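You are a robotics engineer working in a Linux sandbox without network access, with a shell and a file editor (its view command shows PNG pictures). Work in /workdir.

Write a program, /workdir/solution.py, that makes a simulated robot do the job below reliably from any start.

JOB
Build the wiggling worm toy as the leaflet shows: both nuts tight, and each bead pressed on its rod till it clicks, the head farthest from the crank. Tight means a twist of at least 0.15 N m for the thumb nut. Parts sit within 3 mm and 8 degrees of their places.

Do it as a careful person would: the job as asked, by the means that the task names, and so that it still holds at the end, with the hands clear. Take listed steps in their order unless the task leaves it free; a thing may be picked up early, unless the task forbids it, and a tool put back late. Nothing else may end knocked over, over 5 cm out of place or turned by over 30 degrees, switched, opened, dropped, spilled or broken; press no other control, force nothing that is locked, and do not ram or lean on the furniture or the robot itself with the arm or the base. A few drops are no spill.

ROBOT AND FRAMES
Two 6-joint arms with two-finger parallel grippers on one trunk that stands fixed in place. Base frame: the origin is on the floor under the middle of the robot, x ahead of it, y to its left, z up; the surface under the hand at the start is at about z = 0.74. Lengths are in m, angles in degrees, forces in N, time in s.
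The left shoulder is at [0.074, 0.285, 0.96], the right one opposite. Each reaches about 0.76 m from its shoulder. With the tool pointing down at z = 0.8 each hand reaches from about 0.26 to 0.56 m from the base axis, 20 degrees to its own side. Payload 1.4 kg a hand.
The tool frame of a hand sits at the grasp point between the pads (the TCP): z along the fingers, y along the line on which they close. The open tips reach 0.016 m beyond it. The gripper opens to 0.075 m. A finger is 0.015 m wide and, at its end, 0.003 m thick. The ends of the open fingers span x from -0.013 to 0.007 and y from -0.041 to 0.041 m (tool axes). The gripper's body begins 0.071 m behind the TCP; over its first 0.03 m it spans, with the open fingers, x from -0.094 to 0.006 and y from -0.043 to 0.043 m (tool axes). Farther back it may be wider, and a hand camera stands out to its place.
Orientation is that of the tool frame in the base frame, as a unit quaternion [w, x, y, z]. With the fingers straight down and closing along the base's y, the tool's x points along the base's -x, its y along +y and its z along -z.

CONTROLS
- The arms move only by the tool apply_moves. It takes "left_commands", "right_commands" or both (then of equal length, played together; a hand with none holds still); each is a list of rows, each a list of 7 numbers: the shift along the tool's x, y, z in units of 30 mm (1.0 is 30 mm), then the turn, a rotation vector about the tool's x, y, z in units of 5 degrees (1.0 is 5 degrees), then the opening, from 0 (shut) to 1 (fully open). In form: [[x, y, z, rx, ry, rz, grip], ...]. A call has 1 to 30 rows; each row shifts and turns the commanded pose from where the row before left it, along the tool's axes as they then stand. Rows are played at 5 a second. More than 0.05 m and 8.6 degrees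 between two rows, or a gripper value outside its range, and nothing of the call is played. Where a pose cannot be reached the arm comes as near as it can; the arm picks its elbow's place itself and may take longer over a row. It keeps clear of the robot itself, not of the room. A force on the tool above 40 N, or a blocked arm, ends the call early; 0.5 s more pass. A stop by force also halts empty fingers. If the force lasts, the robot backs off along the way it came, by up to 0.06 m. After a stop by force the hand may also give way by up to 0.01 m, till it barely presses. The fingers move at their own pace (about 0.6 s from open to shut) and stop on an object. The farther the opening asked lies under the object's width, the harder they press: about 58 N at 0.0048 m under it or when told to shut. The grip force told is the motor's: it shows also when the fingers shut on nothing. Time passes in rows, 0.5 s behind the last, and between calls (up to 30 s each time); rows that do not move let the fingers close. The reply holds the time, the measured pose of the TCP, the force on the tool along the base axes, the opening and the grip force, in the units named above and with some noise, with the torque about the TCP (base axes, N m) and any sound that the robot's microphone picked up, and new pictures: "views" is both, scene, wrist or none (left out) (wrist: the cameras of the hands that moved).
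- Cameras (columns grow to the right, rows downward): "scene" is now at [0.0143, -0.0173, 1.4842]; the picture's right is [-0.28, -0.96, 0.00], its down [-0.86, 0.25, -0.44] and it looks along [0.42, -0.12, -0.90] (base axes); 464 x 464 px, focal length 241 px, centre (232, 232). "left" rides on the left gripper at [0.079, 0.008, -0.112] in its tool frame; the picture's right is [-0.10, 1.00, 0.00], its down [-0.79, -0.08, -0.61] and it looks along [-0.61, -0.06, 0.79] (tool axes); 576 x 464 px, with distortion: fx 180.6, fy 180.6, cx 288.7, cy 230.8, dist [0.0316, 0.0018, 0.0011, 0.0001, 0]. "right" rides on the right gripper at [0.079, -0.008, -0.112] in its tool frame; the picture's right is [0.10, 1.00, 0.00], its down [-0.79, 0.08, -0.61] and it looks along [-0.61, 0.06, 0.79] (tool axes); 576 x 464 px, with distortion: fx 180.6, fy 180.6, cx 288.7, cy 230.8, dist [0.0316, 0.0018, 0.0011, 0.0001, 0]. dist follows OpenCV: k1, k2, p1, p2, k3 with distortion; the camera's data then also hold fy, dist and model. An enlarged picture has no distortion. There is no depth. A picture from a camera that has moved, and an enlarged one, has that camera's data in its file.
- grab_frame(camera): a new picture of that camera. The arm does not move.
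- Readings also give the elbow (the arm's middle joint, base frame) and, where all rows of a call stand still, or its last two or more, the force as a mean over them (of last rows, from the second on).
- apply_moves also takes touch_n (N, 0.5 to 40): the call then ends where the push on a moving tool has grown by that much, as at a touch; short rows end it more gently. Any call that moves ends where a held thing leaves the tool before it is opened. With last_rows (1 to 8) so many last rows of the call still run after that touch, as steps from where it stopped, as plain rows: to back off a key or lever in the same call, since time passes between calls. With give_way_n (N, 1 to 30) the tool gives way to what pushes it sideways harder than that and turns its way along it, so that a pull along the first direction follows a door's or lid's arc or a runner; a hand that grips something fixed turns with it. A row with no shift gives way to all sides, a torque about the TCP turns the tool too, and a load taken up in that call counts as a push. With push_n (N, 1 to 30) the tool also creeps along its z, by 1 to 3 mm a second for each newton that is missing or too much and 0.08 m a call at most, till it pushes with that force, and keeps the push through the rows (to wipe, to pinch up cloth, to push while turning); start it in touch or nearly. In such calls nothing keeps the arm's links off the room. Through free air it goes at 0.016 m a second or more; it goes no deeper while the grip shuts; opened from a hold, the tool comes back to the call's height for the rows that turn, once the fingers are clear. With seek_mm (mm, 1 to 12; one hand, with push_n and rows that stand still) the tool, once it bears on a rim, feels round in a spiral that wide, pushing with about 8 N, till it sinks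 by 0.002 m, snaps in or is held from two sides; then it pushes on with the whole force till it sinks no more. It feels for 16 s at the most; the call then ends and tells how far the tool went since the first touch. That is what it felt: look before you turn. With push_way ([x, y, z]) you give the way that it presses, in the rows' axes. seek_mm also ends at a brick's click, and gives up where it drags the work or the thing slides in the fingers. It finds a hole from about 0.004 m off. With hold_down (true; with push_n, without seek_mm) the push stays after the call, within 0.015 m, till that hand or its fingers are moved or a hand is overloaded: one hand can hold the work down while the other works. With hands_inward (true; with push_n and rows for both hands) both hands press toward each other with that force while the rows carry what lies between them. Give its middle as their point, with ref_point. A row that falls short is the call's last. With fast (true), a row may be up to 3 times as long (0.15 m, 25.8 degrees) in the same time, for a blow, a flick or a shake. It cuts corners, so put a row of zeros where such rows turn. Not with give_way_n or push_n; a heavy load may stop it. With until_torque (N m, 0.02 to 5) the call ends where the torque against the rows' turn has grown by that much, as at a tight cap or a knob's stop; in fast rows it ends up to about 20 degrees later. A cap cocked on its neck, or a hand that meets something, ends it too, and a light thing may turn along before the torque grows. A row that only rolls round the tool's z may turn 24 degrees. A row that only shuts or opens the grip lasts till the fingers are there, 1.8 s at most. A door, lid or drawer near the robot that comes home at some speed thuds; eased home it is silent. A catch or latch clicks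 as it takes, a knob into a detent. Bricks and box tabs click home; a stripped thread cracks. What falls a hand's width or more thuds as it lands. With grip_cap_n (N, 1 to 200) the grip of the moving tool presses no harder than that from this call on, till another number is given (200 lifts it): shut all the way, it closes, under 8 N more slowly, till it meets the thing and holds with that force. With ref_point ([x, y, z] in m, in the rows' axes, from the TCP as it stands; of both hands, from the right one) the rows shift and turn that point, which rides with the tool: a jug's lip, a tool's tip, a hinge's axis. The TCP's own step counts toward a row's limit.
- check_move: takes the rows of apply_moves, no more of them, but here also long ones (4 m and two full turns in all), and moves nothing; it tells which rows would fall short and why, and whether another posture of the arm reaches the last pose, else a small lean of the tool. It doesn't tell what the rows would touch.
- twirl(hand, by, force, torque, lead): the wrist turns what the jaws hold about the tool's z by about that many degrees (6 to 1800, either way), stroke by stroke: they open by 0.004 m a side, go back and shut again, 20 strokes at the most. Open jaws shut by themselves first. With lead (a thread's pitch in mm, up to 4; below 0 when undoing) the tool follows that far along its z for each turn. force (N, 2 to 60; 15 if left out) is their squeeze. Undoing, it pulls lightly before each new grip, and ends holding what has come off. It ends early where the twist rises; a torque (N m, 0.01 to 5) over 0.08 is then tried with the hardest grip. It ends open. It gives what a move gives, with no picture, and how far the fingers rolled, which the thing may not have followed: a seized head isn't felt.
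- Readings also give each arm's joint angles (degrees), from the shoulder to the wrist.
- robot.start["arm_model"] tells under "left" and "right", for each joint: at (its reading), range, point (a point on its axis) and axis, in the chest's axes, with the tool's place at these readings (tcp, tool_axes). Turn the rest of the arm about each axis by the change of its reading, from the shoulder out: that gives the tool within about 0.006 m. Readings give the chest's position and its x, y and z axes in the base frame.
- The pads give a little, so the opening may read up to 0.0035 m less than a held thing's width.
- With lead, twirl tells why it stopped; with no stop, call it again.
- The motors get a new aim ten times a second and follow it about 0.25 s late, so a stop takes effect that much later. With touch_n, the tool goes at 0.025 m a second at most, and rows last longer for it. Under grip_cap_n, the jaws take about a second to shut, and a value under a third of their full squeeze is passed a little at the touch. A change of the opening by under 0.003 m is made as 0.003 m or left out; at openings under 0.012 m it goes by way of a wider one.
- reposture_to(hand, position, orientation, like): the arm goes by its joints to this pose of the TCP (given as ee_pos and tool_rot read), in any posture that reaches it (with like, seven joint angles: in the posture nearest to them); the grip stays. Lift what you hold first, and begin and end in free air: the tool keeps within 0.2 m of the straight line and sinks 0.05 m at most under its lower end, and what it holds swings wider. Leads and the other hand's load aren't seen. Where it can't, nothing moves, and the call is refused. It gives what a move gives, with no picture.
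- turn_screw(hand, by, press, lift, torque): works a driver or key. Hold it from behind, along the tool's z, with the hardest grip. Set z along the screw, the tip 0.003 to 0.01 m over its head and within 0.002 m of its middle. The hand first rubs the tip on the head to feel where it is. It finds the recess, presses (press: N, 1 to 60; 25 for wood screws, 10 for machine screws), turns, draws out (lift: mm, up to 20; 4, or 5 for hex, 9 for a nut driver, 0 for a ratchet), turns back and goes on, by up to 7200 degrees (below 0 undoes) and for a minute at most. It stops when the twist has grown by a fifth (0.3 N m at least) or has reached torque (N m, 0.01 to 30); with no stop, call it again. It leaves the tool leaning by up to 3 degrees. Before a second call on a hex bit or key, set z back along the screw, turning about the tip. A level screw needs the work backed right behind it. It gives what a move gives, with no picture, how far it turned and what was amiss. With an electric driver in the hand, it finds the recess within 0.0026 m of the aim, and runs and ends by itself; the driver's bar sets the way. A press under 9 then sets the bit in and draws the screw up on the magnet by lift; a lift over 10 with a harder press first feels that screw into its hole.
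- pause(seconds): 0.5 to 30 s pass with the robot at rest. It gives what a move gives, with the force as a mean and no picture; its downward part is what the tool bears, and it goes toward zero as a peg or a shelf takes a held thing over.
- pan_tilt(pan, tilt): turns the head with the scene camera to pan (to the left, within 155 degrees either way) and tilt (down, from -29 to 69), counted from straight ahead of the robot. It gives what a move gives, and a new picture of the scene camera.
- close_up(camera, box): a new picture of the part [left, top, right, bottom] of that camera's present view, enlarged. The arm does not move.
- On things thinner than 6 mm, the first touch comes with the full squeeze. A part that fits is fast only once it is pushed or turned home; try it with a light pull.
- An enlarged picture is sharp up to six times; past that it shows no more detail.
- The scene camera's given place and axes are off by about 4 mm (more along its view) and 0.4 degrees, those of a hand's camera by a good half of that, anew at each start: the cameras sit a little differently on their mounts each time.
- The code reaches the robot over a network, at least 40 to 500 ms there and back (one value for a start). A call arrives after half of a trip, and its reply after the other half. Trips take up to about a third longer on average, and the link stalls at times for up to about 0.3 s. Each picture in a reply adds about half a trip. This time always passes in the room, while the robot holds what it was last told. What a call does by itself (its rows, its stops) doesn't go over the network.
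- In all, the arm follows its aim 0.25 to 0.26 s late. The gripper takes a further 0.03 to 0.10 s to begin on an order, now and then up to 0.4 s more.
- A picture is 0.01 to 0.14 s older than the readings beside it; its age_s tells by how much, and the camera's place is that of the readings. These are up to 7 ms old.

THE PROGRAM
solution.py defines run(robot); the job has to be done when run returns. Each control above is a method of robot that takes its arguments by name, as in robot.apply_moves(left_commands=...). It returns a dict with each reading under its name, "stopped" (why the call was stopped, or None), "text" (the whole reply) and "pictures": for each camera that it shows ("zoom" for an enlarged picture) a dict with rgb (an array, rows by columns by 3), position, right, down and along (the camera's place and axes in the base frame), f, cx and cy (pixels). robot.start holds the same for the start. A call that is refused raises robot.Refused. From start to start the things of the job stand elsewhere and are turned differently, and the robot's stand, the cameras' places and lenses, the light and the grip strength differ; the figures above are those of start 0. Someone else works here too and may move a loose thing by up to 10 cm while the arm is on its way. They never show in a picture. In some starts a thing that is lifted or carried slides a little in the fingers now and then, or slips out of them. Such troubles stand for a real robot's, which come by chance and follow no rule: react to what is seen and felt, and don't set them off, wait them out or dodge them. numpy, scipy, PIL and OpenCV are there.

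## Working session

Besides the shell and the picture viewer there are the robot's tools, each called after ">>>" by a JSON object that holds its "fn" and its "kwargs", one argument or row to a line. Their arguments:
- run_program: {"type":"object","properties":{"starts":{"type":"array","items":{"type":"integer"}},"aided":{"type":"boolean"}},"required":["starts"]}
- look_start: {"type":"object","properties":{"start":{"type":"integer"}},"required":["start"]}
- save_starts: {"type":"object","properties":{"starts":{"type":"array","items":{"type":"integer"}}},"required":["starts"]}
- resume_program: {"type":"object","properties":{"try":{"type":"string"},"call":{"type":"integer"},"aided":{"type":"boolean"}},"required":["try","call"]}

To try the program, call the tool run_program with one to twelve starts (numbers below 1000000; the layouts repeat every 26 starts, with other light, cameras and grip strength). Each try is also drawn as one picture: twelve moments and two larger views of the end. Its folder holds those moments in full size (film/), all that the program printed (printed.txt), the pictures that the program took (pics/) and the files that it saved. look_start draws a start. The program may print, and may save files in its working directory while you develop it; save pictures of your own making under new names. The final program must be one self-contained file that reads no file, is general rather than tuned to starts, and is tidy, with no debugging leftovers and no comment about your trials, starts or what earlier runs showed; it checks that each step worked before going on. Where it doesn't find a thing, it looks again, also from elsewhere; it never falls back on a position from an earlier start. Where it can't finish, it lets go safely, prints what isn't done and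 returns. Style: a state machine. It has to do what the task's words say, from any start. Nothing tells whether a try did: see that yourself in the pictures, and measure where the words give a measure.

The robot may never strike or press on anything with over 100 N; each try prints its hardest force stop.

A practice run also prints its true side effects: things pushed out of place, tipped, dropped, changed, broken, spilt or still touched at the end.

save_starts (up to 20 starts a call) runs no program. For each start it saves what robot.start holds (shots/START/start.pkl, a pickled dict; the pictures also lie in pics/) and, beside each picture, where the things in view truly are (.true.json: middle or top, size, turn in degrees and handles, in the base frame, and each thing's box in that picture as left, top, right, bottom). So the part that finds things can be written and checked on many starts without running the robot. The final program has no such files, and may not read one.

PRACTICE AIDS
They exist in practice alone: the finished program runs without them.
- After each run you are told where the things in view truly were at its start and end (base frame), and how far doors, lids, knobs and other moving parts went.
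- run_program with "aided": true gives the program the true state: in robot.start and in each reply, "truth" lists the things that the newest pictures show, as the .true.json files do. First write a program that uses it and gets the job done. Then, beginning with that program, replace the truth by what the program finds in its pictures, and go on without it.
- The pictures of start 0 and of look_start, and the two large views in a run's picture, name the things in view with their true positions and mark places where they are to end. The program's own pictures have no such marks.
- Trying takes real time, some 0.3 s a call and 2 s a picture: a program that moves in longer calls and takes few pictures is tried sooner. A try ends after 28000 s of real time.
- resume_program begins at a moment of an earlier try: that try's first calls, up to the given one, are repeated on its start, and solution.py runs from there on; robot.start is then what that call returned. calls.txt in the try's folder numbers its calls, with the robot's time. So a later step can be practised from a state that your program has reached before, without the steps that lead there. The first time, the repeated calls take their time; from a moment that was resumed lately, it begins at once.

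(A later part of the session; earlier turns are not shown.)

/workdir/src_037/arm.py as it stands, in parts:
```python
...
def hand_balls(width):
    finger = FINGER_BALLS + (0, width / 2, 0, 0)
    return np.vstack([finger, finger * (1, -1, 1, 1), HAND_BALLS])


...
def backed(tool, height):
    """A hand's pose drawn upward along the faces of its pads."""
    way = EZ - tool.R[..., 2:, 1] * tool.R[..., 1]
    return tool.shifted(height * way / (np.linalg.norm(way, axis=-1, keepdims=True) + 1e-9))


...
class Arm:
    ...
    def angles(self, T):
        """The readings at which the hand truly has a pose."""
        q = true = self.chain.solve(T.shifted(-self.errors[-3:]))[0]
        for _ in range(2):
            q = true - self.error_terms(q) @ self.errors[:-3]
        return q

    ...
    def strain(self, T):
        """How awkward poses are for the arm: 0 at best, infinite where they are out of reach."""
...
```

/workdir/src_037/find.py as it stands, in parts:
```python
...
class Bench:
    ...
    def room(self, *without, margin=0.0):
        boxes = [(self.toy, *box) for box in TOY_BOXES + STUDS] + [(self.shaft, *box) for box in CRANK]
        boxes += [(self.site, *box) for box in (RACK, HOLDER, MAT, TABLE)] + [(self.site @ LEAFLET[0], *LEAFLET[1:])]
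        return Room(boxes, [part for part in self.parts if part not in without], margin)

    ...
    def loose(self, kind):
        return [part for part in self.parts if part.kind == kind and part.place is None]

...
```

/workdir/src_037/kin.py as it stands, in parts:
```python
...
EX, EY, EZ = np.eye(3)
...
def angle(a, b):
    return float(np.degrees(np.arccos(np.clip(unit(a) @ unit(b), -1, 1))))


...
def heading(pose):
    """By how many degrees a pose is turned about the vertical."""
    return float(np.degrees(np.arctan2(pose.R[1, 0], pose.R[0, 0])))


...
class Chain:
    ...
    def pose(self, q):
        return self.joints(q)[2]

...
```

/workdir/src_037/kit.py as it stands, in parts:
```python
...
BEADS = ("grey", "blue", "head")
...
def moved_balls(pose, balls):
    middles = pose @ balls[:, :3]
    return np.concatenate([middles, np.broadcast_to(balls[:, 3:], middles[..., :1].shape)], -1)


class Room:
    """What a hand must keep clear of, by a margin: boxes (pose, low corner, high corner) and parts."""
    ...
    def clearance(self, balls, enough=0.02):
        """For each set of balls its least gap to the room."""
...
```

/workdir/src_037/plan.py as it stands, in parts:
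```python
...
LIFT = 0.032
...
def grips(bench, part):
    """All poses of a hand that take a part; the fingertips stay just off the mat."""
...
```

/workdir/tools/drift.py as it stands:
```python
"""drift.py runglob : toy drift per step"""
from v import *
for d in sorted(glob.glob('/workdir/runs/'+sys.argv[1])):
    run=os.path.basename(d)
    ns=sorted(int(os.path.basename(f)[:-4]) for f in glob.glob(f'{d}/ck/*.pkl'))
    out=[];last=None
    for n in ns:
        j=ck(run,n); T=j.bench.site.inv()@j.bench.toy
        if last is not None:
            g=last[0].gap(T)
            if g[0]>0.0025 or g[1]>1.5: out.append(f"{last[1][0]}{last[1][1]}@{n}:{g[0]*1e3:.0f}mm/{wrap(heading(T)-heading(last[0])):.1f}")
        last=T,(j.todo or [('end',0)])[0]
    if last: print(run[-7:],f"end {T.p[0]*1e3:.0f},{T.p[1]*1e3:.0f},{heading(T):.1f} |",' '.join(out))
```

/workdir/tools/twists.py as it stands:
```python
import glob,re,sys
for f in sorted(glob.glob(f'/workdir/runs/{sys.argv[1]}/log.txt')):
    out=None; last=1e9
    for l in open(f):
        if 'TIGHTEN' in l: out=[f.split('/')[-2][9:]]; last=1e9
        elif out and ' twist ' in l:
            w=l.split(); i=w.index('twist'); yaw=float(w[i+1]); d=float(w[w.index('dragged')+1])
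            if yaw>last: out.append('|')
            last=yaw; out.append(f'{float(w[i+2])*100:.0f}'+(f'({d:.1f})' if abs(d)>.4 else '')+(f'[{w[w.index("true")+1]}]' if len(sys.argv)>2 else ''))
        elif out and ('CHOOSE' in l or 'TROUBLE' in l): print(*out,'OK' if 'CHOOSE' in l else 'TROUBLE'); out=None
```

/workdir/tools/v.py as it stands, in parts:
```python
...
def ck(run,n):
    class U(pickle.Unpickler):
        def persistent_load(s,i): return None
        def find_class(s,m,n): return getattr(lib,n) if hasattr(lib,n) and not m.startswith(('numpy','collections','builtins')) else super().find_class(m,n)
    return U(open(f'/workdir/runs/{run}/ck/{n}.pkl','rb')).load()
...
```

```bash
cd /workdir; grep -E "inspect \[" runs/037_*/log.txt | sed -E 's/runs.037_start//; s/.log.txt//' | cut -c1-190
```

```text
131:[1386 1823]    inspect [] phase -0.561 face 180 sway [5.02 3.43 1.89 2.75 3.65 4.14 1.54 3.91] toy [32.5  33.16  0.  ] 5.385
131:[1444 1912]    inspect [] phase -0.455 face 3.585 sway [0.49 3.9  3.49 2.84 3.65 4.07 1.64 4.14] toy [32.48 33.17  0.  ] 5.383
131:[1546 2045]    inspect [] phase -0.494 face 3.661 sway [1.01 0.83 3.   2.26 2.82 3.91 2.02 1.67] toy [32.52 33.04  0.  ] 5.387
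131:[1591 2103]    inspect [] phase -0.484 face 3.564 sway [1.47 1.2  0.94 2.01 2.34 2.89 2.23 2.1 ] toy [32.46 33.18  0.  ] 5.389
131:[1625 2149]    inspect [] phase -0.454 face 3.272 sway [1.84 1.37 0.78 1.98 1.11 1.09 2.32 2.22] toy [32.51 33.1   0.  ] 5.386
132:[1311 2045]    inspect [] phase 0.69 face -95.657 sway [3.47 3.17 2.84 3.28 3.04 4.13 0.49 3.52] toy [-10.87   6.68   0.  ] -0.425
132:[1359 2122]    inspect [] phase 1.159 face 2.679 sway [3.46 3.14 2.77 3.27 3.06 4.08 0.74 3.47] toy [-10.87   6.74   0.  ] -0.453
132:[1463 2263]    inspect [] phase 1.577 face 2.178 sway [0.9  3.07 2.12 2.54 2.61 1.9  1.42 1.01] toy [-10.91   6.53   0.  ] -0.453
132:[1513 2337]    inspect [] phase 2.152 face 2.113 sway [1.04 2.87 2.24 2.52 1.49 2.23 1.64 1.26] toy [-10.91   6.52   0.  ] -0.451
132:[1545 2388]    inspect [] phase 2.192 face 2.009 sway [1.08 1.67 2.27 1.4  1.42 2.29 1.75 1.64] toy [-10.9    6.51   0.  ] -0.452
134:[1348 1707]    inspect [] phase 0.272 face 56.798 sway [3.85 3.29 2.17 3.86 3.49 4.14 3.36 2.75] toy [-0.43  1.57  0.  ] 0.538
134:[1374 1746]    inspect [] phase 0.834 face 0.626 sway [2.06 3.13 2.03 3.73 3.53 4.2  3.35 3.07] toy [-0.42  1.44  0.  ] 0.533
134:[1462 1845]    inspect [] phase -3.05 face 0.49 sway [2.4  2.46 2.17 3.66 3.05 1.4  2.21 3.21] toy [-0.45  1.57  0.  ] 0.501
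134:[1539 1934]    inspect [] phase -2.859 face 0.582 sway [1.74 2.12 2.63 1.38 2.39 2.48 2.9  2.1 ] toy [-0.42  1.43  0.  ] 0.512
134:[1602 2007]    inspect [] phase -2.939 face -0.405 sway [2.17 2.58 0.41 1.35 1.85 1.86 2.61 3.  ] toy [-0.4   1.38  0.  ] 0.496
134:[1649 2066]    inspect [] phase -2.203 face -0.356 sway [2.47 1.51 0.22 1.26 3.66 3.58 1.38 1.63] toy [-0.38  1.47  0.  ] 0.52
134:[1697 2125]    inspect [] phase -3.054 face -0.892 sway [1.84 1.55 0.43 1.21 1.06 0.43 1.54 1.91] toy [-0.4  1.5  0. ] 0.496
136:[1397 1700]    inspect [] phase -5.07 face 180 sway [3.55 3.65 2.73 3.03 3.97 4.48 4.47 4.01] toy [33.65 15.12  0.  ] 3.152
136:[1455 1772]    inspect [] phase -4.432 face -0.343 sway [2.42 3.31 2.72 3.05 4.24 4.4  4.51 3.9 ] toy [33.63 15.17  0.  ] 3.158
136:[1580 1907]    inspect [] phase -4.286 face -0.591 sway [3.11 2.97 2.17 1.75 0.93 4.55 1.64 2.85] toy [33.67 15.13  0.  ] 3.154
136:[1640 1976]    inspect [] phase -4.462 face -0.573 sway [3.33 2.7  1.59 1.82 3.85 4.16 1.75 0.6 ] toy [33.67 15.03  0.  ] 3.163
136:[1707 2051]    inspect [] phase -4.279 face -0.948 sway [2.15 2.86 2.15 1.94 3.04 2.49 2.08 0.83] toy [33.67 15.15  0.  ] 3.156
136:[1753 2106]    inspect [] phase -4.247 face -0.675 sway [2.33 3.1  2.2  2.07 3.65 2.17 2.28 1.31] toy [33.66 15.18  0.  ] 3.143
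136:[1787 2148]    inspect [('nut', 0)] phase -4.206 face -0.663 sway [2.19 2.27 2.2  2.07 2.3  2.7  2.44 1.82] toy [33.67 15.03  0.  ] 3.152
136:[1824 2192]    inspect [('nut', 0)] phase -3.948 face -0.805 sway [2.18 2.74 2.13 2.11 2.54 2.98 2.61 2.15] toy [33.66 15.04  0.  ] 3.134
138:[1283 1750]    inspect [('grey', 1)] phase 2.545 face 114.014 sway [4.06 4.8  3.36 3.34 2.63 3.17 5.57] toy [-11.32  -4.21   0.  ] -0.962
138:[1310 1796]    inspect [('grey', 1)] phase 2.545 face 1.582 sway [3.22 4.82 3.34 3.36 2.69 3.18 5.58] toy [-11.31  -4.2    0.  ] -0.964
138:[1406 1913]    inspect [('grey', 1)] phase 2.545 face 1.012 sway [0.97 0.91 1.17 1.69 1.16 1.99 1.49] toy [-11.33  -4.12   0.  ] -0.948
142:[1209 1583]    inspect [('grey', 1)] phase -3.462 face -39.278 sway [3.43 4.66 3.22 3.46 4.64 3.31 4.83] toy [-9.66  6.33  0.  ] -2.838
142:[1237 1624]    inspect [('grey', 1)] phase -3.468 face 1.647 sway [3.21 4.8  3.25 3.48 4.69 3.27 4.93] toy [-9.66  6.32  0.  ] -2.842
142:[1354 1764]    inspect [('grey', 1)] phase -3.448 face 0.694 sway [2.19 0.62 1.47 2.53 2.91 3.48 1.21] toy [-9.64  6.35  0.  ] -2.867
142:[1397 1816]    inspect [('grey', 1)] phase -3.566 face 0.969 sway [2.38 0.67 1.53 0.36 0.84 2.45 1.33] toy [-9.64  6.27  0.  ] -2.854
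143:[1323 1813]    inspect [] phase 4.892 face -48.15 sway [4.3  3.17 2.67 1.46 4.71 5.47 1.13 2.69] toy [ 1.17 -2.55  0.  ] 0.24
143:[1351 1855]    inspect [] phase 5.333 face 2.679 sway [3.07 4.45 2.73 1.47 4.79 5.47 1.17 2.7 ] toy [ 1.2 -2.6  0. ] 0.223
143:[1447 1976]    inspect [] phase 5.232 face 6.303 sway [1.51 1.13 2.84 1.42 2.31 1.42 2.48 1.51] toy [ 1.27 -2.59  0.  ] 0.24
143:[1464 2004]    inspect [] phase 5.518 face 1.986 sway [0.68 0.98 2.81 1.44 2.36 1.36 2.5  1.51] toy [ 1.22 -2.59  0.  ] 0.228
143:[1511 2066]    inspect [] phase 5.237 face 2.029 sway [0.93 0.91 1.24 1.51 1.47 1.17 2.03 1.53] toy [ 1.25 -2.6   0.  ] 0.235
146:[1205 1809]    inspect [] phase 2.141 face -39.068 sway [4.87 4.56 5.19 0.43 3.11 2.95 0.63 5.76] toy [-7.83 -1.3   0.  ] -1.105
146:[1222 1840]    inspect [] phase 2.141 face 0.38 sway [3.85 4.92 5.26 0.42 3.05 2.91 0.67 5.74] toy [-7.83 -1.35  0.  ] -1.104
146:[1308 1956]    inspect [] phase 2.141 face -0.228 sway [0.64 2.85 1.9  0.49 1.47 2.24 0.55 3.18] toy [-7.82 -1.41  0.  ] -1.106
146:[1343 2010]    inspect [] phase 2.141 face 0.297 sway [0.81 2.2  2.22 0.51 1.67 2.4  0.39 1.11] toy [-7.81 -1.49  0.  ] -1.104
147:[1377 1871]    inspect [] phase -3.266 face 40.801 sway [4.7  1.8  3.91 3.   3.02 3.   4.39 5.21] toy [-2.62 -1.09  0.  ] -0.568
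147:[1424 1935]    inspect [] phase -3.804 face 0.06 sway [2.55 2.07 3.86 3.15 2.99 3.05 4.54 5.52] toy [-2.59 -1.09  0.  ] -0.595
147:[1532 2061]    inspect [] phase -3.764 face 4.989 sway [3.3  3.09 1.63 2.45 2.99 3.27 2.73 0.62] toy [-2.6  -1.07  0.  ] -0.583
147:[1568 2112]    inspect [] phase -3.875 face 0.469 sway [3.29 3.22 1.77 2.4  3.01 3.24 2.87 0.62] toy [-2.57 -1.1   0.  ] -0.592
147:[1661 2221]    inspect [] phase -3.019 face -1.013 sway [2.08 1.12 3.16 2.1  3.14 2.52 3.06 0.76] toy [-2.57 -1.13  0.  ] -0.58
147:[1721 2293]    inspect [] phase -3.417 face -0.647 sway [2.38 0.98 2.22 2.16 2.62 3.23 3.47 1.12] toy [-2.57 -1.03  0.  ] -0.586
147:[1786 2371]    inspect [] phase -4.076 face -0.635 sway [2.77 0.98 2.35 2.25 1.83 1.4  3.09 1.25] toy [-2.55 -1.07  0.  ] -0.595
147:[1835 2434]    inspect [] phase -4.082 face -1.161 sway [3.   0.83 1.47 2.22 2.46 1.22 3.1  1.47] toy [-2.54 -0.92  0.  ] -0.583
147:[1886 2501]    inspect [] phase -3.478 face -1.39 sway [2.46 0.74 1.34 2.23 1.89 2.43 1.72 1.52] toy [-2.53 -0.92  0.  ] -0.593
151:[1299 1531]    inspect [] phase -3.44 face 180 sway [5.13 0.91 3.71 3.9  3.76 5.35 4.27 4.11] toy [-3.7  -0.75  0.  ] -1.789
151:[1398 1652]    inspect [] phase -2.509 face 1.486 sway [2.3  3.49 3.91 3.75 3.62 5.39 4.08 4.2 ] toy [-3.65 -0.74  0.  ] -1.793
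151:[1511 1776]    inspect [] phase -2.86 face 1.258 sway [3.   3.44 1.95 1.02 2.28 1.13 3.07 2.72] toy [-3.65 -0.72  0.  ] -1.795
151:[1569 1848]    inspect [] phase -2.963 face -0.141 sway [3.4  2.5  2.09 0.96 2.42 1.13 3.1  2.49] toy [-3.66 -0.72  0.  ] -1.808
151:[1643 1926]    inspect [] phase -2.841 face -0.306 sway [2.27 0.34 2.47 1.01 2.32 2.4  3.06 2.05] toy [-3.65 -0.77  0.  ] -1.804
151:[1689 1978]    inspect [] phase -2.873 face 0.062 sway [2.41 0.5  1.59 1.1  2.47 3.37 2.09 2.23] toy [-3.64 -0.8   0.  ] -1.804
151:[1740 2037]    inspect [] phase -3.117 face -0.27 sway [1.8  0.86 1.68 1.06 2.04 4.1  2.4  2.52] toy [-3.65 -0.86  0.  ] -1.786
151:[1787 2089]    inspect [] phase -3.151 face -0.062 sway [2.14 1.46 1.62 1.09 2.28 3.97 2.06 1.83] toy [-3.65 -0.86  0.  ] -1.786
155:[1406 1919]    inspect [] phase -2.784 face 180 sway [4.09 4.12 4.51 3.64 4.37 5.35 4.18 4.18] toy [-5.28 -4.07  0.  ] -1.384
155:[1492 2034]    inspect [] phase -2.76 face -1.643 sway [3.46 4.85 3.65 2.65 4.33 5.47 4.19 4.16] toy [-5.25 -4.09  0.  ] -1.386
155:[1615 2173]    inspect [] phase -3.122 face -1.86 sway [3.44 3.65 1.63 0.98 2.68 1.14 3.31 1.71] toy [-5.27 -3.99  0.  ] -1.376
155:[1679 2249]    inspect [] phase -3.066 face -1.581 sway [1.51 1.07 1.65 0.96 2.54 1.44 3.66 2.48] toy [-5.25 -3.95  0.  ] -1.39
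155:[1727 2308]    inspect [] phase -3.261 face -1.508 sway [1.76 1.18 1.77 0.98 3.15 1.54 3.34 1.64] toy [-5.29 -3.93  0.  ] -1.369
155:[1761 2352]    inspect [] phase -3.237 face -1.636 sway [1.98 1.17 1.83 0.93 0.34 1.54 2.1  1.38] toy [-5.24 -4.02  0.  ] -1.378
```

```bash
cd /workdir; grep -vE "look |toy |marks|hole " runs/037_start130/log.txt | cut -c1-170 | awk 'NR<14 || /SEARCH|missing|CHOOSE|plan|GIVE/' | head -50; cd tools; python3 drift.py '037_start13[16]'
```

```text
[0 0] SURVEY 
[10 9]    find card [0.95]
[10 9]    find rod [0.55 0.82 0.81 0.77 0.88 0.94 0.77 0.87]
[10 9] site [356.7  -66.39 749.  ] -0.156 0.828 ['nut', 'grey']
[10 9] CALIBRATE 
[15 23] fingers left [-2.42  0.68  1.17] 0.814
[26 44] fingers right [-2.76  1.    8.07] 0.569
[32 51] fingers right [-2.81  1.    8.1 ] 0.27
[38 59] fingers right [-2.78  0.99  8.06] 0.431
[39 59] SEARCH 
[52 74]    missing []
[52 74] CHOOSE [('card', 0)]
[52 74] APPROACH 
[53 78]    plan left 1.661 at [99.53 -0.21  2.95] [ 42.  58.  60.  40.  73. -45.] pitch [22.  0.] 
[85 115] CHOOSE [('card', 0)]
[85 115] CHOOSE [('bar', 0)]
[86 123]    plan right 2.48 at [-144.6    -0.21    9.18] [ 52.  21. 133.  18.  78. -36.] pitch [15.96 -3.96] 
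[117 158] CHOOSE [('bar', 0)]
[117 158] CHOOSE [('nut', 0)]
[118 165]    plan left 1.519 at [-82.96 -30.14   7.39] [ 64.  39. 101.  11.  89.  -6.] pitch [21.99 -1.91] 
[150 202] CHOOSE [('nut', 0)]
[288 485] CHOOSE [('nut', 1)]
[288 485] SEARCH 
[301 503]    missing []
[301 503] CHOOSE [('nut', 1)]
[301 503] SEARCH 
[313 517]    missing []
[313 517] CHOOSE [('nut', 1)]
[313 517] SEARCH 
[325 530]    missing []
[325 530] CHOOSE [('nut', 1)]
[325 530] SEARCH 
[337 544]    missing []
[337 544] CHOOSE [('nut', 1)]
[337 544] SEARCH 
[349 558]    missing []
[349 558] CHOOSE [('nut', 1)]
[349 558] SEARCH 
[361 572]    missing []
[361 572] CHOOSE [('nut', 1)]
[361 572] SEARCH 
[361 572] GIVE_UP 
tart131 end 32,33,5.4 | nut0@312:17mm/-5.1 nut0@347:14mm/-2.9 nut0@415:37mm/15.4 nut1@658:4mm/-1.5
tart136 end 34,15,3.2 | nut0@328:43mm/6.0 nut1@505:8mm/-2.9
```

```bash
cd /workdir; tools/l1 037_start136 300 330 'look ' 200; tools/l1 037_start131 290 315 'look ' 200
```

```text
300 toy bar [-0.07 0.05] 0.011 0.967 267; 300 twist -82 0.207 dragged -0.107 width 24.1 hand 99.316 [-1.45 -0.7 7.92] 51.0 true ({'yaw': -6.0, 'tilt': 0}, 2211.0); 302 toy bar [0.01 0.05] -0.014 0.956 263; 302 twist -85 0.204 dragged -0.093 width 24.1 hand 96.338 [-3.01 -0.33 8.7] 50.6 true ({'yaw': -9.0, 'tilt': 0}, 2214.0); 304 toy bar [-0.02 -0.02] -0.002 0.967 266; 304 twist -88 0.266 dragged -0.091 width 24.1 hand 93.195 [-3.53 0.14 9.18] 51.5 true ({'yaw': -12.0, 'tilt': 0}, 2217.0); 306 toy bar [0.02 0.08] -0.009 0.967 266; 306 twist -91 0.278 dragged -0.081 width 24.1 hand 90.301 [-3.94 0.28 8.59] 51.6 true ({'yaw': -15.0, 'tilt': 0}, 2220.0); 310 toy bar [0.03 -0.17] -0.107 0.918 425; 311 seen nut [-0.02 0.3 -0.23] [0. 0. -1.39] 0.737 115; 311 placed nut 0 [-0.6 0.9 0.11] 0.0; 319 toy bar [42.8 3.98]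 6.812 0.876 289; 322 toy bar [3.98 0.32] -2.411 0.953 222; 322 twist 27 0.087 dragged 2.411 width 0.0 hand -156.204 [3.27 -3.8 3.91] 35.7 true ({'yaw': -10.0, 'tilt': 0}, 2215.0); 327 toy bar [0.31 -0.01] -0.248 0.899 312; 328 seen nut [-0.06 -0.66 -0.16] [0. 0. -14.2] 0.868 59; 328 placed nut 0 [-0.73 0.25 -0.05] 0.0; 328 CHOOSE [('nut', 1)]; 328 APPROACH ; 329 plan right 1.892 at [-243.7 -97.28 7.43] [15. 12. 148. -3. 80. -18.] pitch [22. 0.86] ; 
290 toy bar [-0.06 0.09] 0.004 0.916 240; 290 twist 7 0.11 dragged -0.091 width 24.8 hand -173.796 [2.95 -4.98 9.89] 56.0 true ({'yaw': -45.0, 'tilt': 0}, 2130.0); 292 toy bar [0.05 0.03] -0.012 0.924 242; 292 twist 0 0.114 dragged -0.078 width 24.8 hand 179.174 [1.85 -4.46 9.47] 55.9 true ({'yaw': -51.0, 'tilt': 0}, 2136.0); 294 toy bar [1.37 0.52] 0.478 0.922 248; 294 twist -7 0.072 dragged -0.556 width 24.8 hand 172.137 [-1.65 -2.04 7.83] 55.6 true ({'yaw': -58.0, 'tilt': 0}, 2143.0); 296 toy bar [-0.06 0.17] -0.021 0.882 246; 296 twist -14 0.171 dragged -0.535 width 24.8 hand 164.978 [1.67 -5.4 9.77] 56.2 true ({'yaw': -65.0, 'tilt': 0}, 2150.0); 298 toy bar [-0.21 0.15] -0.066 0.898 256; 298 twist -17 0.09 dragged -0.469 width 24.8 hand 162.435 [-2.01 -2.57 7.46] 56.0 true ({'yaw': -68.0, 'tilt': 0}, 2153.0); 300 toy bar [-1.05 0.36] -0.428 0.881 251; 300 twist -20 0.141 dragged -0.042 width 24.8 hand 159.505 [-0.78 -3.59 8.85] 56.2 true ({'yaw': -71.0, 'tilt': 0}, 2156.0); 302 toy bar [-2.59 0.82] -0.934 0.89 250; 302 twist -23 0.068 dragged 0.892 width 24.8 hand 156.397 [-4.02 -1.49 8.02] 56.4 true ({'yaw': -74.0, 'tilt': 0}, 2159.0); 304 toy bar [-1.73 0.57] -0.607 0.924 257; 304 twist -26 0.162 dragged 1.499 width 24.8 hand 153.903 [-2.29 -2.71 8.8] 56.2 true ({'yaw': -76.0, 'tilt': 0}, 2161.0); 309 toy bar [-0.15 0.]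 -0.034 0.88 483; 310 seen nut [-0.33 -0.36 0.48] [0. 0. 6.51] 0.847 177; 310 placed nut 0 [-1.37 0.6 0.62] 0.0; 310 TROUBLE Hindered("the nut isn't tight yet"); 310 RECOVER ; 312 toy bar [-0.04 0.02] -0.035 0.865 263; 312 CHOOSE [('nut', 0)]; 312 SCREW ; 312 stroke left (28, -90, 30); 312 RISE 68 -1000.0; 
```

```bash
cd /workdir; sed -n '305,326p' runs/037_start136/calls.txt | cut -c1-260; grep -E "stroke (left|right) \(" runs/037_start13[16]/log.txt; python3 tools/twists.py '037_start*' | cut -c1-420
```

```text
305 432.5 s apply_moves
306 432.6 s close_up
307 434.4 s apply_moves
308 435.6 s apply_moves
309 435.6 s close_up
310 435.8 s close_up
311 435.9 s close_up
312 439.8 s apply_moves
313 439.9 s close_up
314 441.1 s apply_moves
315 442.1 s apply_moves
316 443.1 s apply_moves
317 444.2 s apply_moves
318 444.3 s close_up
319 444.4 s close_up
320 447.5 s apply_moves
321 449.3 s apply_moves
322 449.3 s close_up
323 451.2 s apply_moves
324 452.3 s apply_moves
325 453.9 s apply_moves
326 454.0 s close_up
runs/037_start131/log.txt:[167 199]    stroke left (22, -90, 30)
runs/037_start131/log.txt:[312 494]    stroke left (28, -90, 30)
runs/037_start131/log.txt:[347 544]    stroke left (28, -90, 30)
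runs/037_start131/log.txt:[449 672]    stroke right (28, -50, 70)
runs/037_start131/log.txt:[1386 1823]    stroke left (40, -90, -40)
runs/037_start136/log.txt:[133 146]    stroke left (28, -90, 30)
runs/037_start136/log.txt:[365 495]    stroke right (22, -50, 70)
runs/037_start136/log.txt:[1397 1700]    stroke right (40, 50, 80)
130 8 -0 5 5 6 2 3 8 21 26 30 34 OK
131 6 6 8 -1 11 11 7(-0.6) 17(-0.5) 9(-0.5) 14 7(0.9) 16(1.5) TROUBLE
131 21 24(2.3) TROUBLE
131 8 5 14 11 12 23 22 14 14 22 23 28 30 23 26 29 32 OK
131 4 10 5 -1 6 10 6 17 11 6 13 9 8 17 9 12 7 15 21 11 12 21 13 15 13 18 28 19 21 22 23 21 | 16 17 28 21 20 22 31 32 OK
132 6 5 4 3 6 6 11 16 15 23 26 28 19 19 16 20 31 32 OK
132 3 2 7 3 5 8 5 8 12 18 21 28 32 27 15 25 29 37 OK
134 6 4 4 8 9 10 13 11 21 25 38 OK
134 2 9 4 5 5 7 3 8 11 16 13 15 13 14 14 10 16 18 16 19 18 17 26 16 24 24 20 19 19 27 20 | 27 17 30 21 18 23 27 28 30 34 OK
136 7 5 3 12 7 3 10 16 6 7 8 10 16 8 16 10 17 18 12 14 18 19 14 12 18 24 24 21 20 27 28 | 9(2.4) OK
136 4 8 10 7 9 4 6 4 14 17 25 26 36 OK
138 2 6 4 4 8 7 14 22 25 26 33 29 OK
138 5 6 5 1 6 4 8 8 7 6 12 11 13 17 18 19 23 17 25 25 25 24 22 17 29 27 24 | 22 25 28 22 26 22 31 28 36 OK
142 5 7 4 7 7 8 6 14 20 25 31(1.8) OK
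142 27(0.6) 34(0.7) 37(1.1) OK
143 2 0 8 6 8 4 3 9 6 5 9 5 6 5 5 7 -1 6 6 | 0 6 7 8 7 5 3 2 6 4 8 7 5 6 7 8 8 17 | 27 32 24 31 OK
143 13 7 6 6 9 11 8 8 16 13 15 14 12 11 18 17 13 16 21 17 12 19 22 14 20 19 10 21 23 23 30 28 26 31 | 34 OK
146 4 6 3 7 5 6 7 5 18 13 18 28 33 32 OK
146 4 10 4 6 6 3 11 13 17 24 33 31 OK
147 7 9 2 2 6 4 6 14 19 25 27 33 10 10 13 13 13 16 18 18 15 17 21 14 18 15 18 24 22 15 26 28 19 29 OK
147 7 5 3 11 10 6 12 18 26 30 36 OK
151 5 7 8 2 4 3 6 9 7 14 18 23 29 35 OK
151 6 4 9 10 6 12 8 3 10 25 21 10 13 11 16 17 16 16 17 17 18 22 23 23 19 21 18 29 25 23 14 22 24 20 31 | 20 30 28 28 28 30 36 OK
155 3 3 3 8 0 4 5 8 14 19 17 23 26 28 17 27 29 31 36 OK
155 6 3 3 7 5 5 4 6 9 10 13 17 16 13 16 12 20 12 24 16 18 20 20 24 20 19 21 23 28 25 | 25 36 OK
```

```bash
cd /workdir; awk -F'[][ ]' '$2>=306 && $2<=328' runs/037_start136/log.txt | cut -c1-200; echo; awk -F'[][ ]' '$2>=312 && $2<=416' runs/037_start131/log.txt | grep -v "look \|placed\|seen" | sed -E 's/ width ([0-9.]+) hand [-0-9.]+/ w\1/; s/true \(\{[^}]*\},//' | cut -c1-110 | awk '/toy bar/{split($0,a,"toy bar"); t=a[2]; next}{print $0, "|", t}' | cut -c1-140
```

```text
[306 432]    toy bar [0.02 0.08] -0.009 0.967 266
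[306 432]    twist -91 0.278 dragged -0.081 width 24.1 hand 90.301 [-3.94  0.28  8.59] 51.6 true ({'yaw': -15.0, 'tilt': 0}, 2220.0)
[310 436]    look left [ 0.35 -0.74  1.53] [-0.07 -0.22  0.04] [1867.      1.      0.22  844.   1023.  ]
[310 436]    toy bar [ 0.03 -0.17] -0.107 0.918 425
[311 436]    seen nut [-0.02  0.3  -0.23] [ 0.    0.   -1.39] 0.737 115 sw -0.164
[311 436]    placed nut 0 [-0.6   0.9   0.11] 0.0
[313 440]    look left [-0.43 -1.08  0.07] [-0.12  0.01 -0.01] [1373.      1.      0.29  583.    790.  ]
[319 444]    look left [ 0.78  1.58 -0.4 ] [ 0.14 -0.04  0.35] [1168.      1.      0.25  550.    618.  ]
[319 444]    toy bar [42.8   3.98] 6.812 0.876 289
[322 449]    toy bar [3.98 0.32] -2.411 0.953 222
[322 449]    twist 27 0.087 dragged 2.411 width 0.0 hand -156.204 [ 3.27 -3.8   3.91] 35.7 true ({'yaw': -10.0, 'tilt': 0}, 2215.0)
[327 454]    look left [0.61 0.22 0.62] [-0.15 -0.08  0.27] [1120.      1.      0.28  465.    655.  ]
[327 454]    toy bar [ 0.31 -0.01] -0.248 0.899 312
[328 454]    seen nut [-0.06 -0.66 -0.16] [  0.    0.  -14.2] 0.868 59 sw -0.221
[328 454]    placed nut 0 [-0.73  0.25 -0.05] 0.0
[328 454] CHOOSE [('nut', 1)]
[328 454] APPROACH 

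[312 494] CHOOSE [('nut', 0)] |  [-0.04  0.02] -0.035 0.865 263
[312 494] SCREW  |  [-0.04  0.02] -0.035 0.865 263
[312 494]    stroke left (28, -90, 30) |  [-0.04  0.02] -0.035 0.865 263
[312 494]    RISE 68 -1000.0 |  [-0.04  0.02] -0.035 0.865 263
[321 513]    TEXT stopped in row 13 (left hand): the held thing left the tool; the commanded pose is now the m |  [0.21 0.06] -0.163 0.656 2
[325 515]    stroke left 35.405 slack 0.334 False |  [-3.26 11.93] -0.272 0.853 354
[326 520] TIGHTEN  |  [-3.26 11.93] -0.272 0.853 354
[337 530]    twist 27 0.206 dragged -0.021 w24.8 [ 2.54 -2.37 10.29] 56.5  2175.0) |  [ 0.02 -0.07] 0.021 0.9 226
[339 533]    twist 24 0.244 dragged 2.286 w24.8 [ 1.63 -3.12 10.45] 56.1  2178.0) |  [-6.44 -0.18] -2.308 0.911 236
[345 538] TROUBLE Hindered("the nut isn't tight yet") |  [-0.09  0.16] -0.069 0.67 246
[345 538] RECOVER  |  [-0.09  0.16] -0.069 0.67 246
[347 544] CHOOSE [('nut', 0)] |  [-0.22  0.  ] 0.182 0.895 272
[347 544] SCREW  |  [-0.22  0.  ] 0.182 0.895 272
[347 544]    stroke left (28, -90, 30) |  [-0.22  0.  ] 0.182 0.895 272
[347 544]    RISE 68 -1000.0 |  [-0.22  0.  ] 0.182 0.895 272
[360 565]    stroke left 108.498 slack 0.287 True |  [-0.07  0.38] -0.023 0.912 404
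[363 577]    TEXT stopped in row 7 (left hand): the held thing left the tool; the commanded pose is now the me |  [-0.07  0.38] -0.023 0.912
[367 578]    stroke left 0.0 slack 0.105 False |  [35.27 11.74] 15.732 0.831 466
[368 585] TIGHTEN  |  [35.27 11.74] 15.732 0.831 466
[377 593]    twist 27 0.077 dragged -0.028 w24.4 [ 3.88 -2.78  9.72] 56.2  2165.0) |  [-0.1  -0.15] 0.028 0.903 232
[379 595]    twist 24 0.05 dragged -0.015 w24.4 [ 1.78 -1.61  9.35] 56.4  2168.0) |  [-0.04 -0.05] -0.013 0.886 234
[381 598]    twist 21 0.145 dragged -0.017 w24.0 [ 3.23 -2.42  9.53] 55.9  2171.0) |  [-0.07  0.05] 0.002 0.896 233
[383 600]    twist 18 0.114 dragged -0.024 w24.0 [ 0.73 -0.61  8.78] 56.2  2173.0) |  [-0.01 -0.01] 0.006 0.918 236
[385 602]    twist 15 0.119 dragged -0.029 w24.0 [ 1.99 -1.74  9.29] 56.3  2176.0) |  [ 0.02 -0.04] 0.005 0.92 243
[387 604]    twist 12 0.227 dragged -0.021 w24.0 [ 1.86 -1.12  9.13] 55.9  2179.0) |  [-0.02 -0.01] -0.008 0.921 246
[389 606]    twist 9 0.223 dragged -0.031 w24.0 [ 3.29 -2.23  8.98] 56.4  2182.0) |  [-0.06  0.06] 0.01 0.916 239
[391 608]    twist 6 0.142 dragged -0.021 w24.0 [ 0.61 -0.36  9.19] 56.2  2185.0) |  [-0.   -0.03] -0.011 0.92 240
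[393 610]    twist 3 0.141 dragged -0.026 w24.0 [ 2.97 -2.15  8.52] 55.8  2187.0) |  [-0.04  0.03] 0.005 0.92 242
[395 612]    twist 0 0.219 dragged -0.019 w24.0 [ 2.47 -1.85  7.99] 55.9  2190.0) |  [-0.04 -0.01] -0.006 0.921 244
[397 615]    twist -3 0.229 dragged -0.013 w24.0 [ 2.41 -2.14  8.19] 55.9  2193.0) |  [-0.04  0.02] -0.006 0.929 248
[399 617]    twist -6 0.28 dragged -0.02 w24.0 [ 3.7  -2.78  8.65] 56.0  2196.0) |  [-0.03  0.08] 0.007 0.918 256
[401 619]    twist -9 0.298 dragged -0.001 w24.0 [ 2.94 -2.49  9.86] 56.3  2199.0) |  [0.02 0.  ] -0.019 0.872 251
[403 621]    twist -12 0.228 dragged 0.007 w24.0 [ 2.79 -2.74  8.57] 56.0  2201.0) |  [-0.1   0.05] -0.008 0.887 259
[405 623]    twist -15 0.255 dragged 0.003 w24.0 [ 2.42 -1.96  8.92] 55.6  2204.0) |  [0.07 0.01] 0.004 0.89 258
[407 625]    twist -18 0.286 dragged 0.019 w24.0 [ 3.16 -2.44  8.92] 55.8  2207.0) |  [-0.04  0.03] -0.016 0.885 254
[409 628]    twist -21 0.324 dragged 0.025 w24.0 [ 1.2  -1.59  7.62] 56.1  2210.0) |  [-0.04  0.03] -0.006 0.909 259
[415 632] CHOOSE [('nut', 1)] |  [-0.22 -0.05] 0.068 0.826 500
[415 632] APPROACH  |  [-0.22 -0.05] 0.068 0.826 500
[416 639]    plan right 2.822 at [-256.5  -116.      4.39] [ 22.  14. 169. -39.  86. -55.] pitch [24.6  27.53] |  [-0.22 -0.05] 0.068 0.826 
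```

```bash
cd /workdir; cat tools/tw2.py; python3 tools/tw2.py '037_start*' | cut -c1-250
```

```text
import sys,glob,re
for f in sorted(glob.glob(f'/workdir/runs/{sys.argv[1]}/log.txt')):
    S=[]
    for l in open(f):
        if 'TIGHTEN' in l: S.append([])
        m=re.search(r'twist (\S+) (\S+) dragged (\S+).*true \(.*\}, (\S+)\)',l)
        if m and m[4]!='None': S[-1].append((float(m[1]),float(m[2]),float(m[4])))
    for s in S:
        if s: print(f.split('/')[-2][9:],'end',s[-1][2],' '.join(f'{a-s[-1][2]:.0f}:{100*t:.0f}' for y,t,a in s[-11:]))
130 end 2166.0 -51:-0 -48:5 -41:5 -34:6 -27:2 -21:3 -14:8 -8:21 -5:26 -2:30 0:34
131 end 2161.0 -49:6 -46:8 -39:-1 -31:11 -25:11 -18:7 -11:17 -8:9 -5:14 -2:7 0:16
131 end 2178.0 -3:21 0:24
131 end 2210.0 -28:22 -25:14 -23:14 -20:22 -17:23 -14:28 -11:30 -9:23 -6:26 -3:29 0:32
131 end 2240.0 -20:22 -18:23 -15:21 -14:16 -14:17 -13:28 -10:21 -8:20 -5:22 -2:31 0:32
132 end 2158.0 -14:16 -12:15 -10:23 -7:26 -4:28 -4:19 -4:19 -4:16 -4:20 -3:31 0:32
132 end 2172.0 -23:8 -16:12 -10:18 -7:21 -5:28 -3:32 -3:27 -3:15 -2:25 -1:29 0:37
134 end 2164.0 -43:6 -40:4 -37:4 -30:8 -23:9 -16:10 -9:13 -7:11 -4:21 -2:25 0:38
134 end 2243.0 -25:20 -25:27 -23:17 -20:30 -17:21 -14:18 -12:23 -9:27 -6:28 -3:30 0:34
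136 end 2215.0 -12:19 -11:14 -11:12 -11:18 -9:24 -6:24 -4:21 -1:20 2:27 5:28 0:9
136 end 2169.0 -51:10 -44:7 -36:9 -30:4 -23:6 -16:4 -9:14 -7:17 -4:25 -2:26 0:36
138 end 2165.0 -41:6 -38:4 -31:4 -24:8 -17:7 -11:14 -8:22 -5:25 -3:26 -1:33 0:29
138 end 2244.0 -25:27 -23:24 -21:22 -19:25 -16:28 -13:22 -11:26 -8:22 -5:31 -2:28 0:36
142 end 2165.0 -48:5 -46:7 -43:4 -36:7 -29:7 -22:8 -15:6 -8:14 -6:20 -3:25 0:31
142 end 2172.0 -5:27 -3:34 0:37
143 end 2166.0 -46:7 -39:5 -32:6 -25:7 -18:8 -11:8 -5:17 -5:27 -3:32 -2:24 0:31
143 end 2222.0 -20:20 -18:19 -17:10 -16:21 -14:23 -11:23 -9:30 -6:28 -4:26 -1:31 0:34
146 end 2167.0 -47:7 -40:5 -33:6 -26:7 -19:5 -13:18 -10:13 -7:18 -5:28 -2:33 0:32
146 end 2168.0 -48:10 -45:4 -38:6 -31:6 -24:3 -17:11 -10:13 -8:17 -5:24 -2:33 0:31
147 end 2221.0 -24:14 -23:18 -21:15 -19:18 -16:24 -14:22 -11:15 -9:26 -6:28 -4:19 0:29
147 end 2169.0 -48:7 -45:5 -42:3 -35:11 -28:10 -21:6 -14:12 -8:18 -5:26 -3:30 0:36
151 end 2165.0 -51:2 -44:4 -37:3 -30:6 -23:9 -16:7 -10:14 -7:18 -4:23 -2:29 0:35
151 end 2242.0 -24:22 -22:24 -19:20 -17:31 -16:20 -13:30 -11:28 -8:28 -6:28 -3:30 0:36
155 end 2169.0 -14:14 -12:19 -9:17 -7:23 -4:26 -4:28 -4:17 -4:27 -3:29 -2:31 0:36
155 end 2217.0 -15:20 -13:20 -10:24 -10:20 -10:19 -8:21 -5:23 -3:28 0:25 0:25 0:36
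```

```bash
cd /workdir; sed -n 1,117p src/plan.py; sed -n '/^def nearest_rest/,$p' src/plan.py
```

```text
# ---------------------------------------------------------------- choosing a grip
Grips = collections.namedtuple("Grips", "tools in_hand width costs")
Plan = collections.namedtuple("Plan", "arm tool in_hand width goal is_home cost")
ROUND = [turn(EZ, a) for a in range(0, 360, 15)]
LIFT = 0.032
STRADDLE, CRADLE = 0.02, mm(0.75, 0, 25.8)  # opening of fingertips that press on a bead, and its middle in the tool's axes
STAND_OFF = {"card": 0.012, "bar": 0.012, "nut": 0.012, "rod": 0.012, **{kind: 0.022 for kind in BEADS}}


def holds(part):
    """Where a part may be pinched, in its own axes: thickness, and a list of (point, closing line, cost)."""
    up = part.pose.R[2]
    if part.kind == "card":
        return 0.003, [(vec(0, k * TOOTH, 0.026), s * EX, 0.4 * abs(k)) for k in range(-3, 4) for s in (1, -1)]
    if part.kind == "bar":
        way = EX if abs(up[2]) > abs(up[0]) else EZ
        return 2 * BAR_HALF @ way, [(0.015 * k * EY, s * way, 0.5 * abs(k)) for k in range(-2, 3) for s in (1, -1)]
    if part.kind == "nut":
        return 0.025, [(0 * EZ, R[:, 0], 0.0) for R in ROUND[1::2]]
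    if part.kind == "rod" and abs(up[2]) > 0.9:
        return 2 * ROD_R, [(0.025 * np.sign(up[2]) * EZ, R[:, 0], 0.0) for R in ROUND]
    if part.kind == "rod":
        return 2 * ROD_R, [(z * EZ, s * unit(np.cross(up, EZ)), 0.0) for z in mm(20, -20) for s in (1, -1)]
    ways = [(part.pose.R.T @ R @ turn(EY, lean)[:, 0], abs(lean) / 15) for R in ROUND for lean in (0, 10, -10, 20, -20)]
    return 2 * BEAD_R, [(0 * EZ, way, cost + abs(way[2])) for way, cost in ways if abs(way[2]) < 0.65]


def leaned(part, point, lean):
    """The pose that a part takes between pads that lean, the point at which they then hold it, and the cost.
    Leaned beyond its play the card has to ride up in its holder, and is pinched low and near its end for that."""
    beyond, slant = max(abs(lean) - CARD_PLAY, 0), angle(part.pose.R[:, 0], EZ) - 90 if part.kind == "card" else 0
    pose = Pose().turned(turn(EY, lean - slant), mm(0, 0, 5)).shifted(beyond * mm(-0.55 * np.sign(lean), 0, 0.55))
    cost = (abs(lean) - 0.6 * beyond) / 5 + min(beyond, 5) * (1.2 - 12 * abs(point[1]))
    return part.pose @ pose, point - beyond * mm(0, 0, 0.9), cost


def grips(bench, part):
    """All poses of a hand that take a part; the fingertips stay just off the mat."""
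    width, places = holds(part)
    pitches = np.arange(-32, 70, 6)
    pitched = stacked(Pose(turn(EY, -pitch)) @ Pose(None, -PAD) for pitch in pitches)
    leans = {"card": range(-22, 23, 2), "bar": (0, 6, -6)}.get(part.kind, (0,))
    level, gripped, costs = [], [], []
    for (upright, way, cost), lean in itertools.product(places, leans):
        pose, point, lean_cost = leaned(part, upright, lean)
        y = pose.R @ way
        if abs(y[2]) < 0.6:
            level.append(Pose(hanging(y), pose @ point))
            gripped.append(pose)
            costs.append(cost + lean_cost)
    i, k = np.indices((len(level), len(pitches))).reshape(2, -1)
    tools = stacked(level)[i] @ pitched[k]
    tips = tools @ [(x, s * (width / 2 + 0.005), z) for x, _, z in FINGER_FACE for s in (1, -1)]
    rise = np.max(bench.floor_under(tips, -0.003) - tips[..., 2] + 0.0015, 1, initial=0)
    tools, keep = tools.shifted(np.outer(rise, EZ)), rise < 0.0065
    costs = np.array(costs)[i] + ((pitches[k] - 22) / 35) ** 2
    for R in part.bad_grips:
        costs += 2 * np.exp(-4 * np.sum((tools.R - R) ** 2, (1, 2)))
    return Grips(tools[keep], (tools.inv() @ stacked(gripped)[i])[keep], width, costs[keep])


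def easiest(arm, room, tools, costs, width, rise, to_beat=np.inf):
    """Cost and index of the easiest of many poses of a hand, each of which has a cost of its own."""
    bounds, best = costs + (arm.strain(tools) + arm.strain(backed(tools, rise))) / 2, (to_beat, None)
    order = np.argsort(bounds)
    for first in range(0, len(order), 300):
        some = order[first:first + 300]
        if bounds[some[0]] >= best[0]:
            break
        totals = costs[some] + arm.effort(room, tools[some], width, rise)
        if totals.min() < best[0]:
            best = totals.min(), some[np.argmin(totals)]
    return best


def last_bit(kind, in_hand):
    """How far short of its seat a part is let go. A card that is held low slides the rest of the way down its slots."""
    return np.clip(0.025 - (in_hand.inv() @ PAD)[..., 2], 0, 0.0125) * (kind == "card")


def best_way_home(arm, room, bench, part, place, options, to_beat=np.inf):
    """The easiest pair of a grip and a pose in which a part is right at its place, or None."""
    home, entry = bench.home(part.kind, place)
    spins = ROUND[:1] if part.kind in ("card", "bar") else ROUND
    if part.kind in ("nut", "rod", "bar") and part.pose.R[2, 2] < 0.6:
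        spins = spins + [R @ DOWN for R in spins]
    goals = home @ stacked(map(Pose, spins))
    i, k = np.nonzero(np.isfinite(options.costs[:, None] + np.zeros(len(spins))))
    tools = (goals[k] @ options.in_hand.inv()[i]).shifted(np.outer(last_bit(part.kind, options.in_hand)[i], EZ))
    costs = options.costs[i] + (tools.R[:, 2, 1] / 0.25) ** 2 + 10 * np.maximum(tools.R[:, 2, 2] + 0.45, 0)
    cost, n = easiest(arm, room, tools, costs, options.width + 0.003, entry + STAND_OFF[part.kind], to_beat)
    if n is None:
        return None
    return Plan(arm, options.tools[i[n]], options.in_hand[i[n]], options.width, goals[k[n]], True, cost)


def arm_grips(arm, room, bench, part, options):
    """The grips with what they cost an arm, which has to get to them and to see the part before it takes it."""
    costs = options.costs + arm.effort(room, options.tools, options.width + 0.012, LIFT)
    live = np.isfinite(costs)
    eyes = backed(options.tools[live], LIFT) @ arm.mount.p
    costs[live] += 4 * bench.hidden_share(part.pose @ BULK[part.kind][0], eyes, part)
    return options._replace(costs=costs)


def best_plan(arms, bench, part, place, *gone):
    """The easiest way to take a part and bring it to its place, or None."""
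    room, options, best = bench.room(part, *gone), grips(bench, part), None
    for arm in arms:
        to_beat = best.cost if best else np.inf
        taking = arm_grips(arm, room, bench, part, options)
        best = best_way_home(arm, room, bench, part, place, taking, to_beat) or best
    return best


def nearest_rest(arm, bench, R):
    """The easiest pose in which to lay a held round part on a free spot, tilted as R is; or None."""
    goals = stacked(Pose(spin @ R, point) for point in free_spots(bench, arm.held) for spin in ROUND)
    tool = best_pose([arm], bench.room(arm.held), goals @ arm.in_hand.inv(), 0.0, arm.width + 0.012, LIFT)[1]
    return tool and tool @ arm.in_hand


def best_rest(arms, bench, part, place):
    """The easiest way to move a round part to a spot from where it is handy for its place, or None.
    A bead that can't be stood up in one go is left on its side, where the hand has room to tip it further."""
    room, options, best = bench.room(part), grips(bench, part), None
    points, tipped = free_spots(bench, part), angle(part.pose.R[:, 2], EZ)
    plans = [best_plan(arms, bench, Part(part.kind, Pose(None, point)), place, part) for point in points]
    points, onward = np.repeat(points, len(ROUND), 0), np.repeat([plan.cost if plan else 10 for plan in plans], len(ROUND))
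    stable = vec(*(tilt for tilt in BEAD_RESTS if tilt <= max(tipped - 20, 0)))

    def at_spots(pitch):
        R = np.resize(ROUND, (len(points), 3, 3)) @ tool_axes(0, pitch)
        return Pose(R, np.maximum(points, (-9, -9, MAT_Z + 0.011))) @ Pose(None, -PAD)

    for arm in arms:
        taking, costs, width = arm_grips(arm, room, bench, part, options).costs, onward, options.width + 0.012
        if tipped > 100:
            costs = np.minimum(sum(arm.effort(room, at_spots(pitch), width, LIFT) for pitch in (-26, 44)), 10)
        for pitch in range(-32, 57, 4):
            cost, n = easiest(arm, room, at_spots(pitch), costs, width, LIFT)
            if n is None:
                continue
            R = at_spots(pitch).R[n] @ options.in_hand.R
            tilts = np.degrees(np.arccos(np.clip(R[:, 2, 2:], -1, 1)))
            totals = cost + taking + np.min(((tilts - stable) / 7) ** 2 + stable / 8, 1)
            i = np.argmin(totals)
            if totals[i] < (best.cost if best else np.inf):
                goal = Pose(R[i], points[n] + 0.001 * (tilts[i] > 5) * EZ)
                best = Plan(arm, options.tools[i], options.in_hand[i], options.width, goal, False, totals[i])
    return best
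```

```bash
cd /workdir/tools; cat > s1.py <<'EOF'
from v import *
lib.log=lambda *a:0
J=ck('037_start130',288); b=J.bench
for a in J.arms: print(a.side,a.errors[6:12],a.errors[12:16],a.errors[-3:]*1e3)
for p in b.loose('nut'):
    print(p.pose.p*1e3, angle(p.pose.R[:,2],EZ))
    o=grips(b,p); room=b.room(p)
    for a in J.arms:
        s=a.strain(o.tools); s2=a.strain(backed(o.tools,LIFT)); ok=np.isfinite(s+s2)
        print(a.side,len(s),np.isfinite(s).sum(),ok.sum())
        if ok.any():
            T=o.tools[ok]
            G=np.array([a.clearance(room,backed(T,h),o.width+.012)+.002*(h==0) for h in (0,.003,.016,.032)]).T
            G0=np.array([Room().clearance(moved_balls(a.chain.pose(a.angles(backed(T,h))),hand_balls(.037)),.03) for h in (0,.032)]).T
            for i in np.argsort(-G.min(1))[:8]: print(G[i]*1e3,G0[i]*1e3,a.angles(T[i]).round(),heading(T[i]).round(),np.degrees(np.arcsin(-T[i].R[2,:2])).round())
print([(p.kind,(p.pose.p*1e3).round()) for p in b.parts if p.kind in BEADS])
EOF
python3 s1.py; grep -n "class Room" -A42 ../src/kit.py; grep -n "def room" -A22 ../src/find.py
```

```text
left [ 0.35 -0.17  0.92  4.66  0.22 -1.05] [0.05 0.03 0.5  1.91] [19.89 -0.3  -0.38]
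right [-0.42 -0.16  0.17 -2.47 -0.1   0.21] [ 0.   -0.05  0.38  1.06] [-15.62  -2.24   1.29]
[ 180.36 -259.7   755.92] 3.7478062412475825
left 204 25 22
155:class Room:
156-    """What a hand must keep clear of, by a margin: boxes (pose, low corner, high corner) and parts."""
157-
158-    def __init__(self, boxes=(), parts=(), margin=0.0):
159-        self.margin = margin
160-        boxes = [(Pose(), *box) for box in TRUNK] + list(boxes)
161-        self.solids = [(pose.R, pose @ ((lo + hi) / 2), (hi - lo) / 2, 0.0) for pose, lo, hi in boxes]
162-        self.solids += [(part.pose.R, part.pose @ BULK[part.kind][0], *BULK[part.kind][1:]) for part in parts]
163-
164-    def clearance(self, balls, enough=0.02):
165-        """For each set of balls its least gap to the room."""
166-        def gaps(points, R, middle, half, radius):
167-            d = np.abs(R.T @ points.reshape(-1, 3).T - (middle @ R)[:, None]) - half[:, None]
168-            outside = np.sqrt(np.sum(np.maximum(d, 0) ** 2, 0))
169-            return (outside + np.minimum(d.max(0), 0) - radius).reshape(points.shape[:-1])
170-
171-        points, radii = balls[..., :3], balls[..., 3] + self.margin
172-        least = np.full(len(balls), enough)
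173-        low, high = points.min(0, initial=9), points.max(0, initial=-9)
174-        middles, spreads = (low + high) / 2, np.linalg.norm(high - low, axis=1) / 2 + radii.max(0, initial=0)
175-        for solid in self.solids:
176-            near = gaps(middles, *solid) < spreads + enough
177-            if near.any():
178-                least = np.minimum(least, (gaps(points[:, near], *solid) - radii[:, near]).min(1))
179-        return least
72:    def room(self, *without, margin=0.0):
73-        boxes = [(self.toy, *box) for box in TOY_BOXES + STUDS] + [(self.shaft, *box) for box in CRANK]
74-        boxes += [(self.site, *box) for box in (RACK, HOLDER, MAT, TABLE)] + [(self.site @ LEAFLET[0], *LEAFLET[1:])]
75-        return Room(boxes, [part for part in self.parts if part not in without], margin)
76-
77-    def fitted(self, kind, place):
78-        return next((part for part in self.parts if (part.kind, part.place) == (kind, place)), None)
79-
80-    def loose(self, kind):
81-        return [part for part in self.parts if part.kind == kind and part.place is None]
82-
83-    def missing(self):
84-        """The kinds of which fewer parts are known than the toy needs."""
85-        return list(collections.Counter(kind for kind, _ in STEPS) - collections.Counter(part.kind for part in self.parts))
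86-
87-    def is_level(self, point):
88-        """Whether a bead at a point is clear of the mat's edge."""
89-        return self.floor_under(point, 0.005) == self.floor_under(point, -0.0145)
90-
91-    def is_ready(self, part):
92-        """Whether a loose part can go straight to its place. A bead has to stand on its flat, on level ground."""
93-        return part.kind not in BEADS or (self.is_level(part.pose.p) and part.pose.R[2, 2] > 0.99 and not part.maybe_tipped)
94-Traceback (most recent call last):
  File "/workdir/tools/s1.py", line 15, in <module>
    for i in np.argsort(-G.min(1))[:8]: print(G[i]*1e3,G0[i]*1e3,a.angles(T[i]).round(),heading(T[i]).round(),np.degrees(np.arcsin(-T[i].R[2,:2])).round())
                                                                                        ^^^^^^^^^^^^^^^^^^^
AttributeError: 'float' object has no attribute 'round'
```

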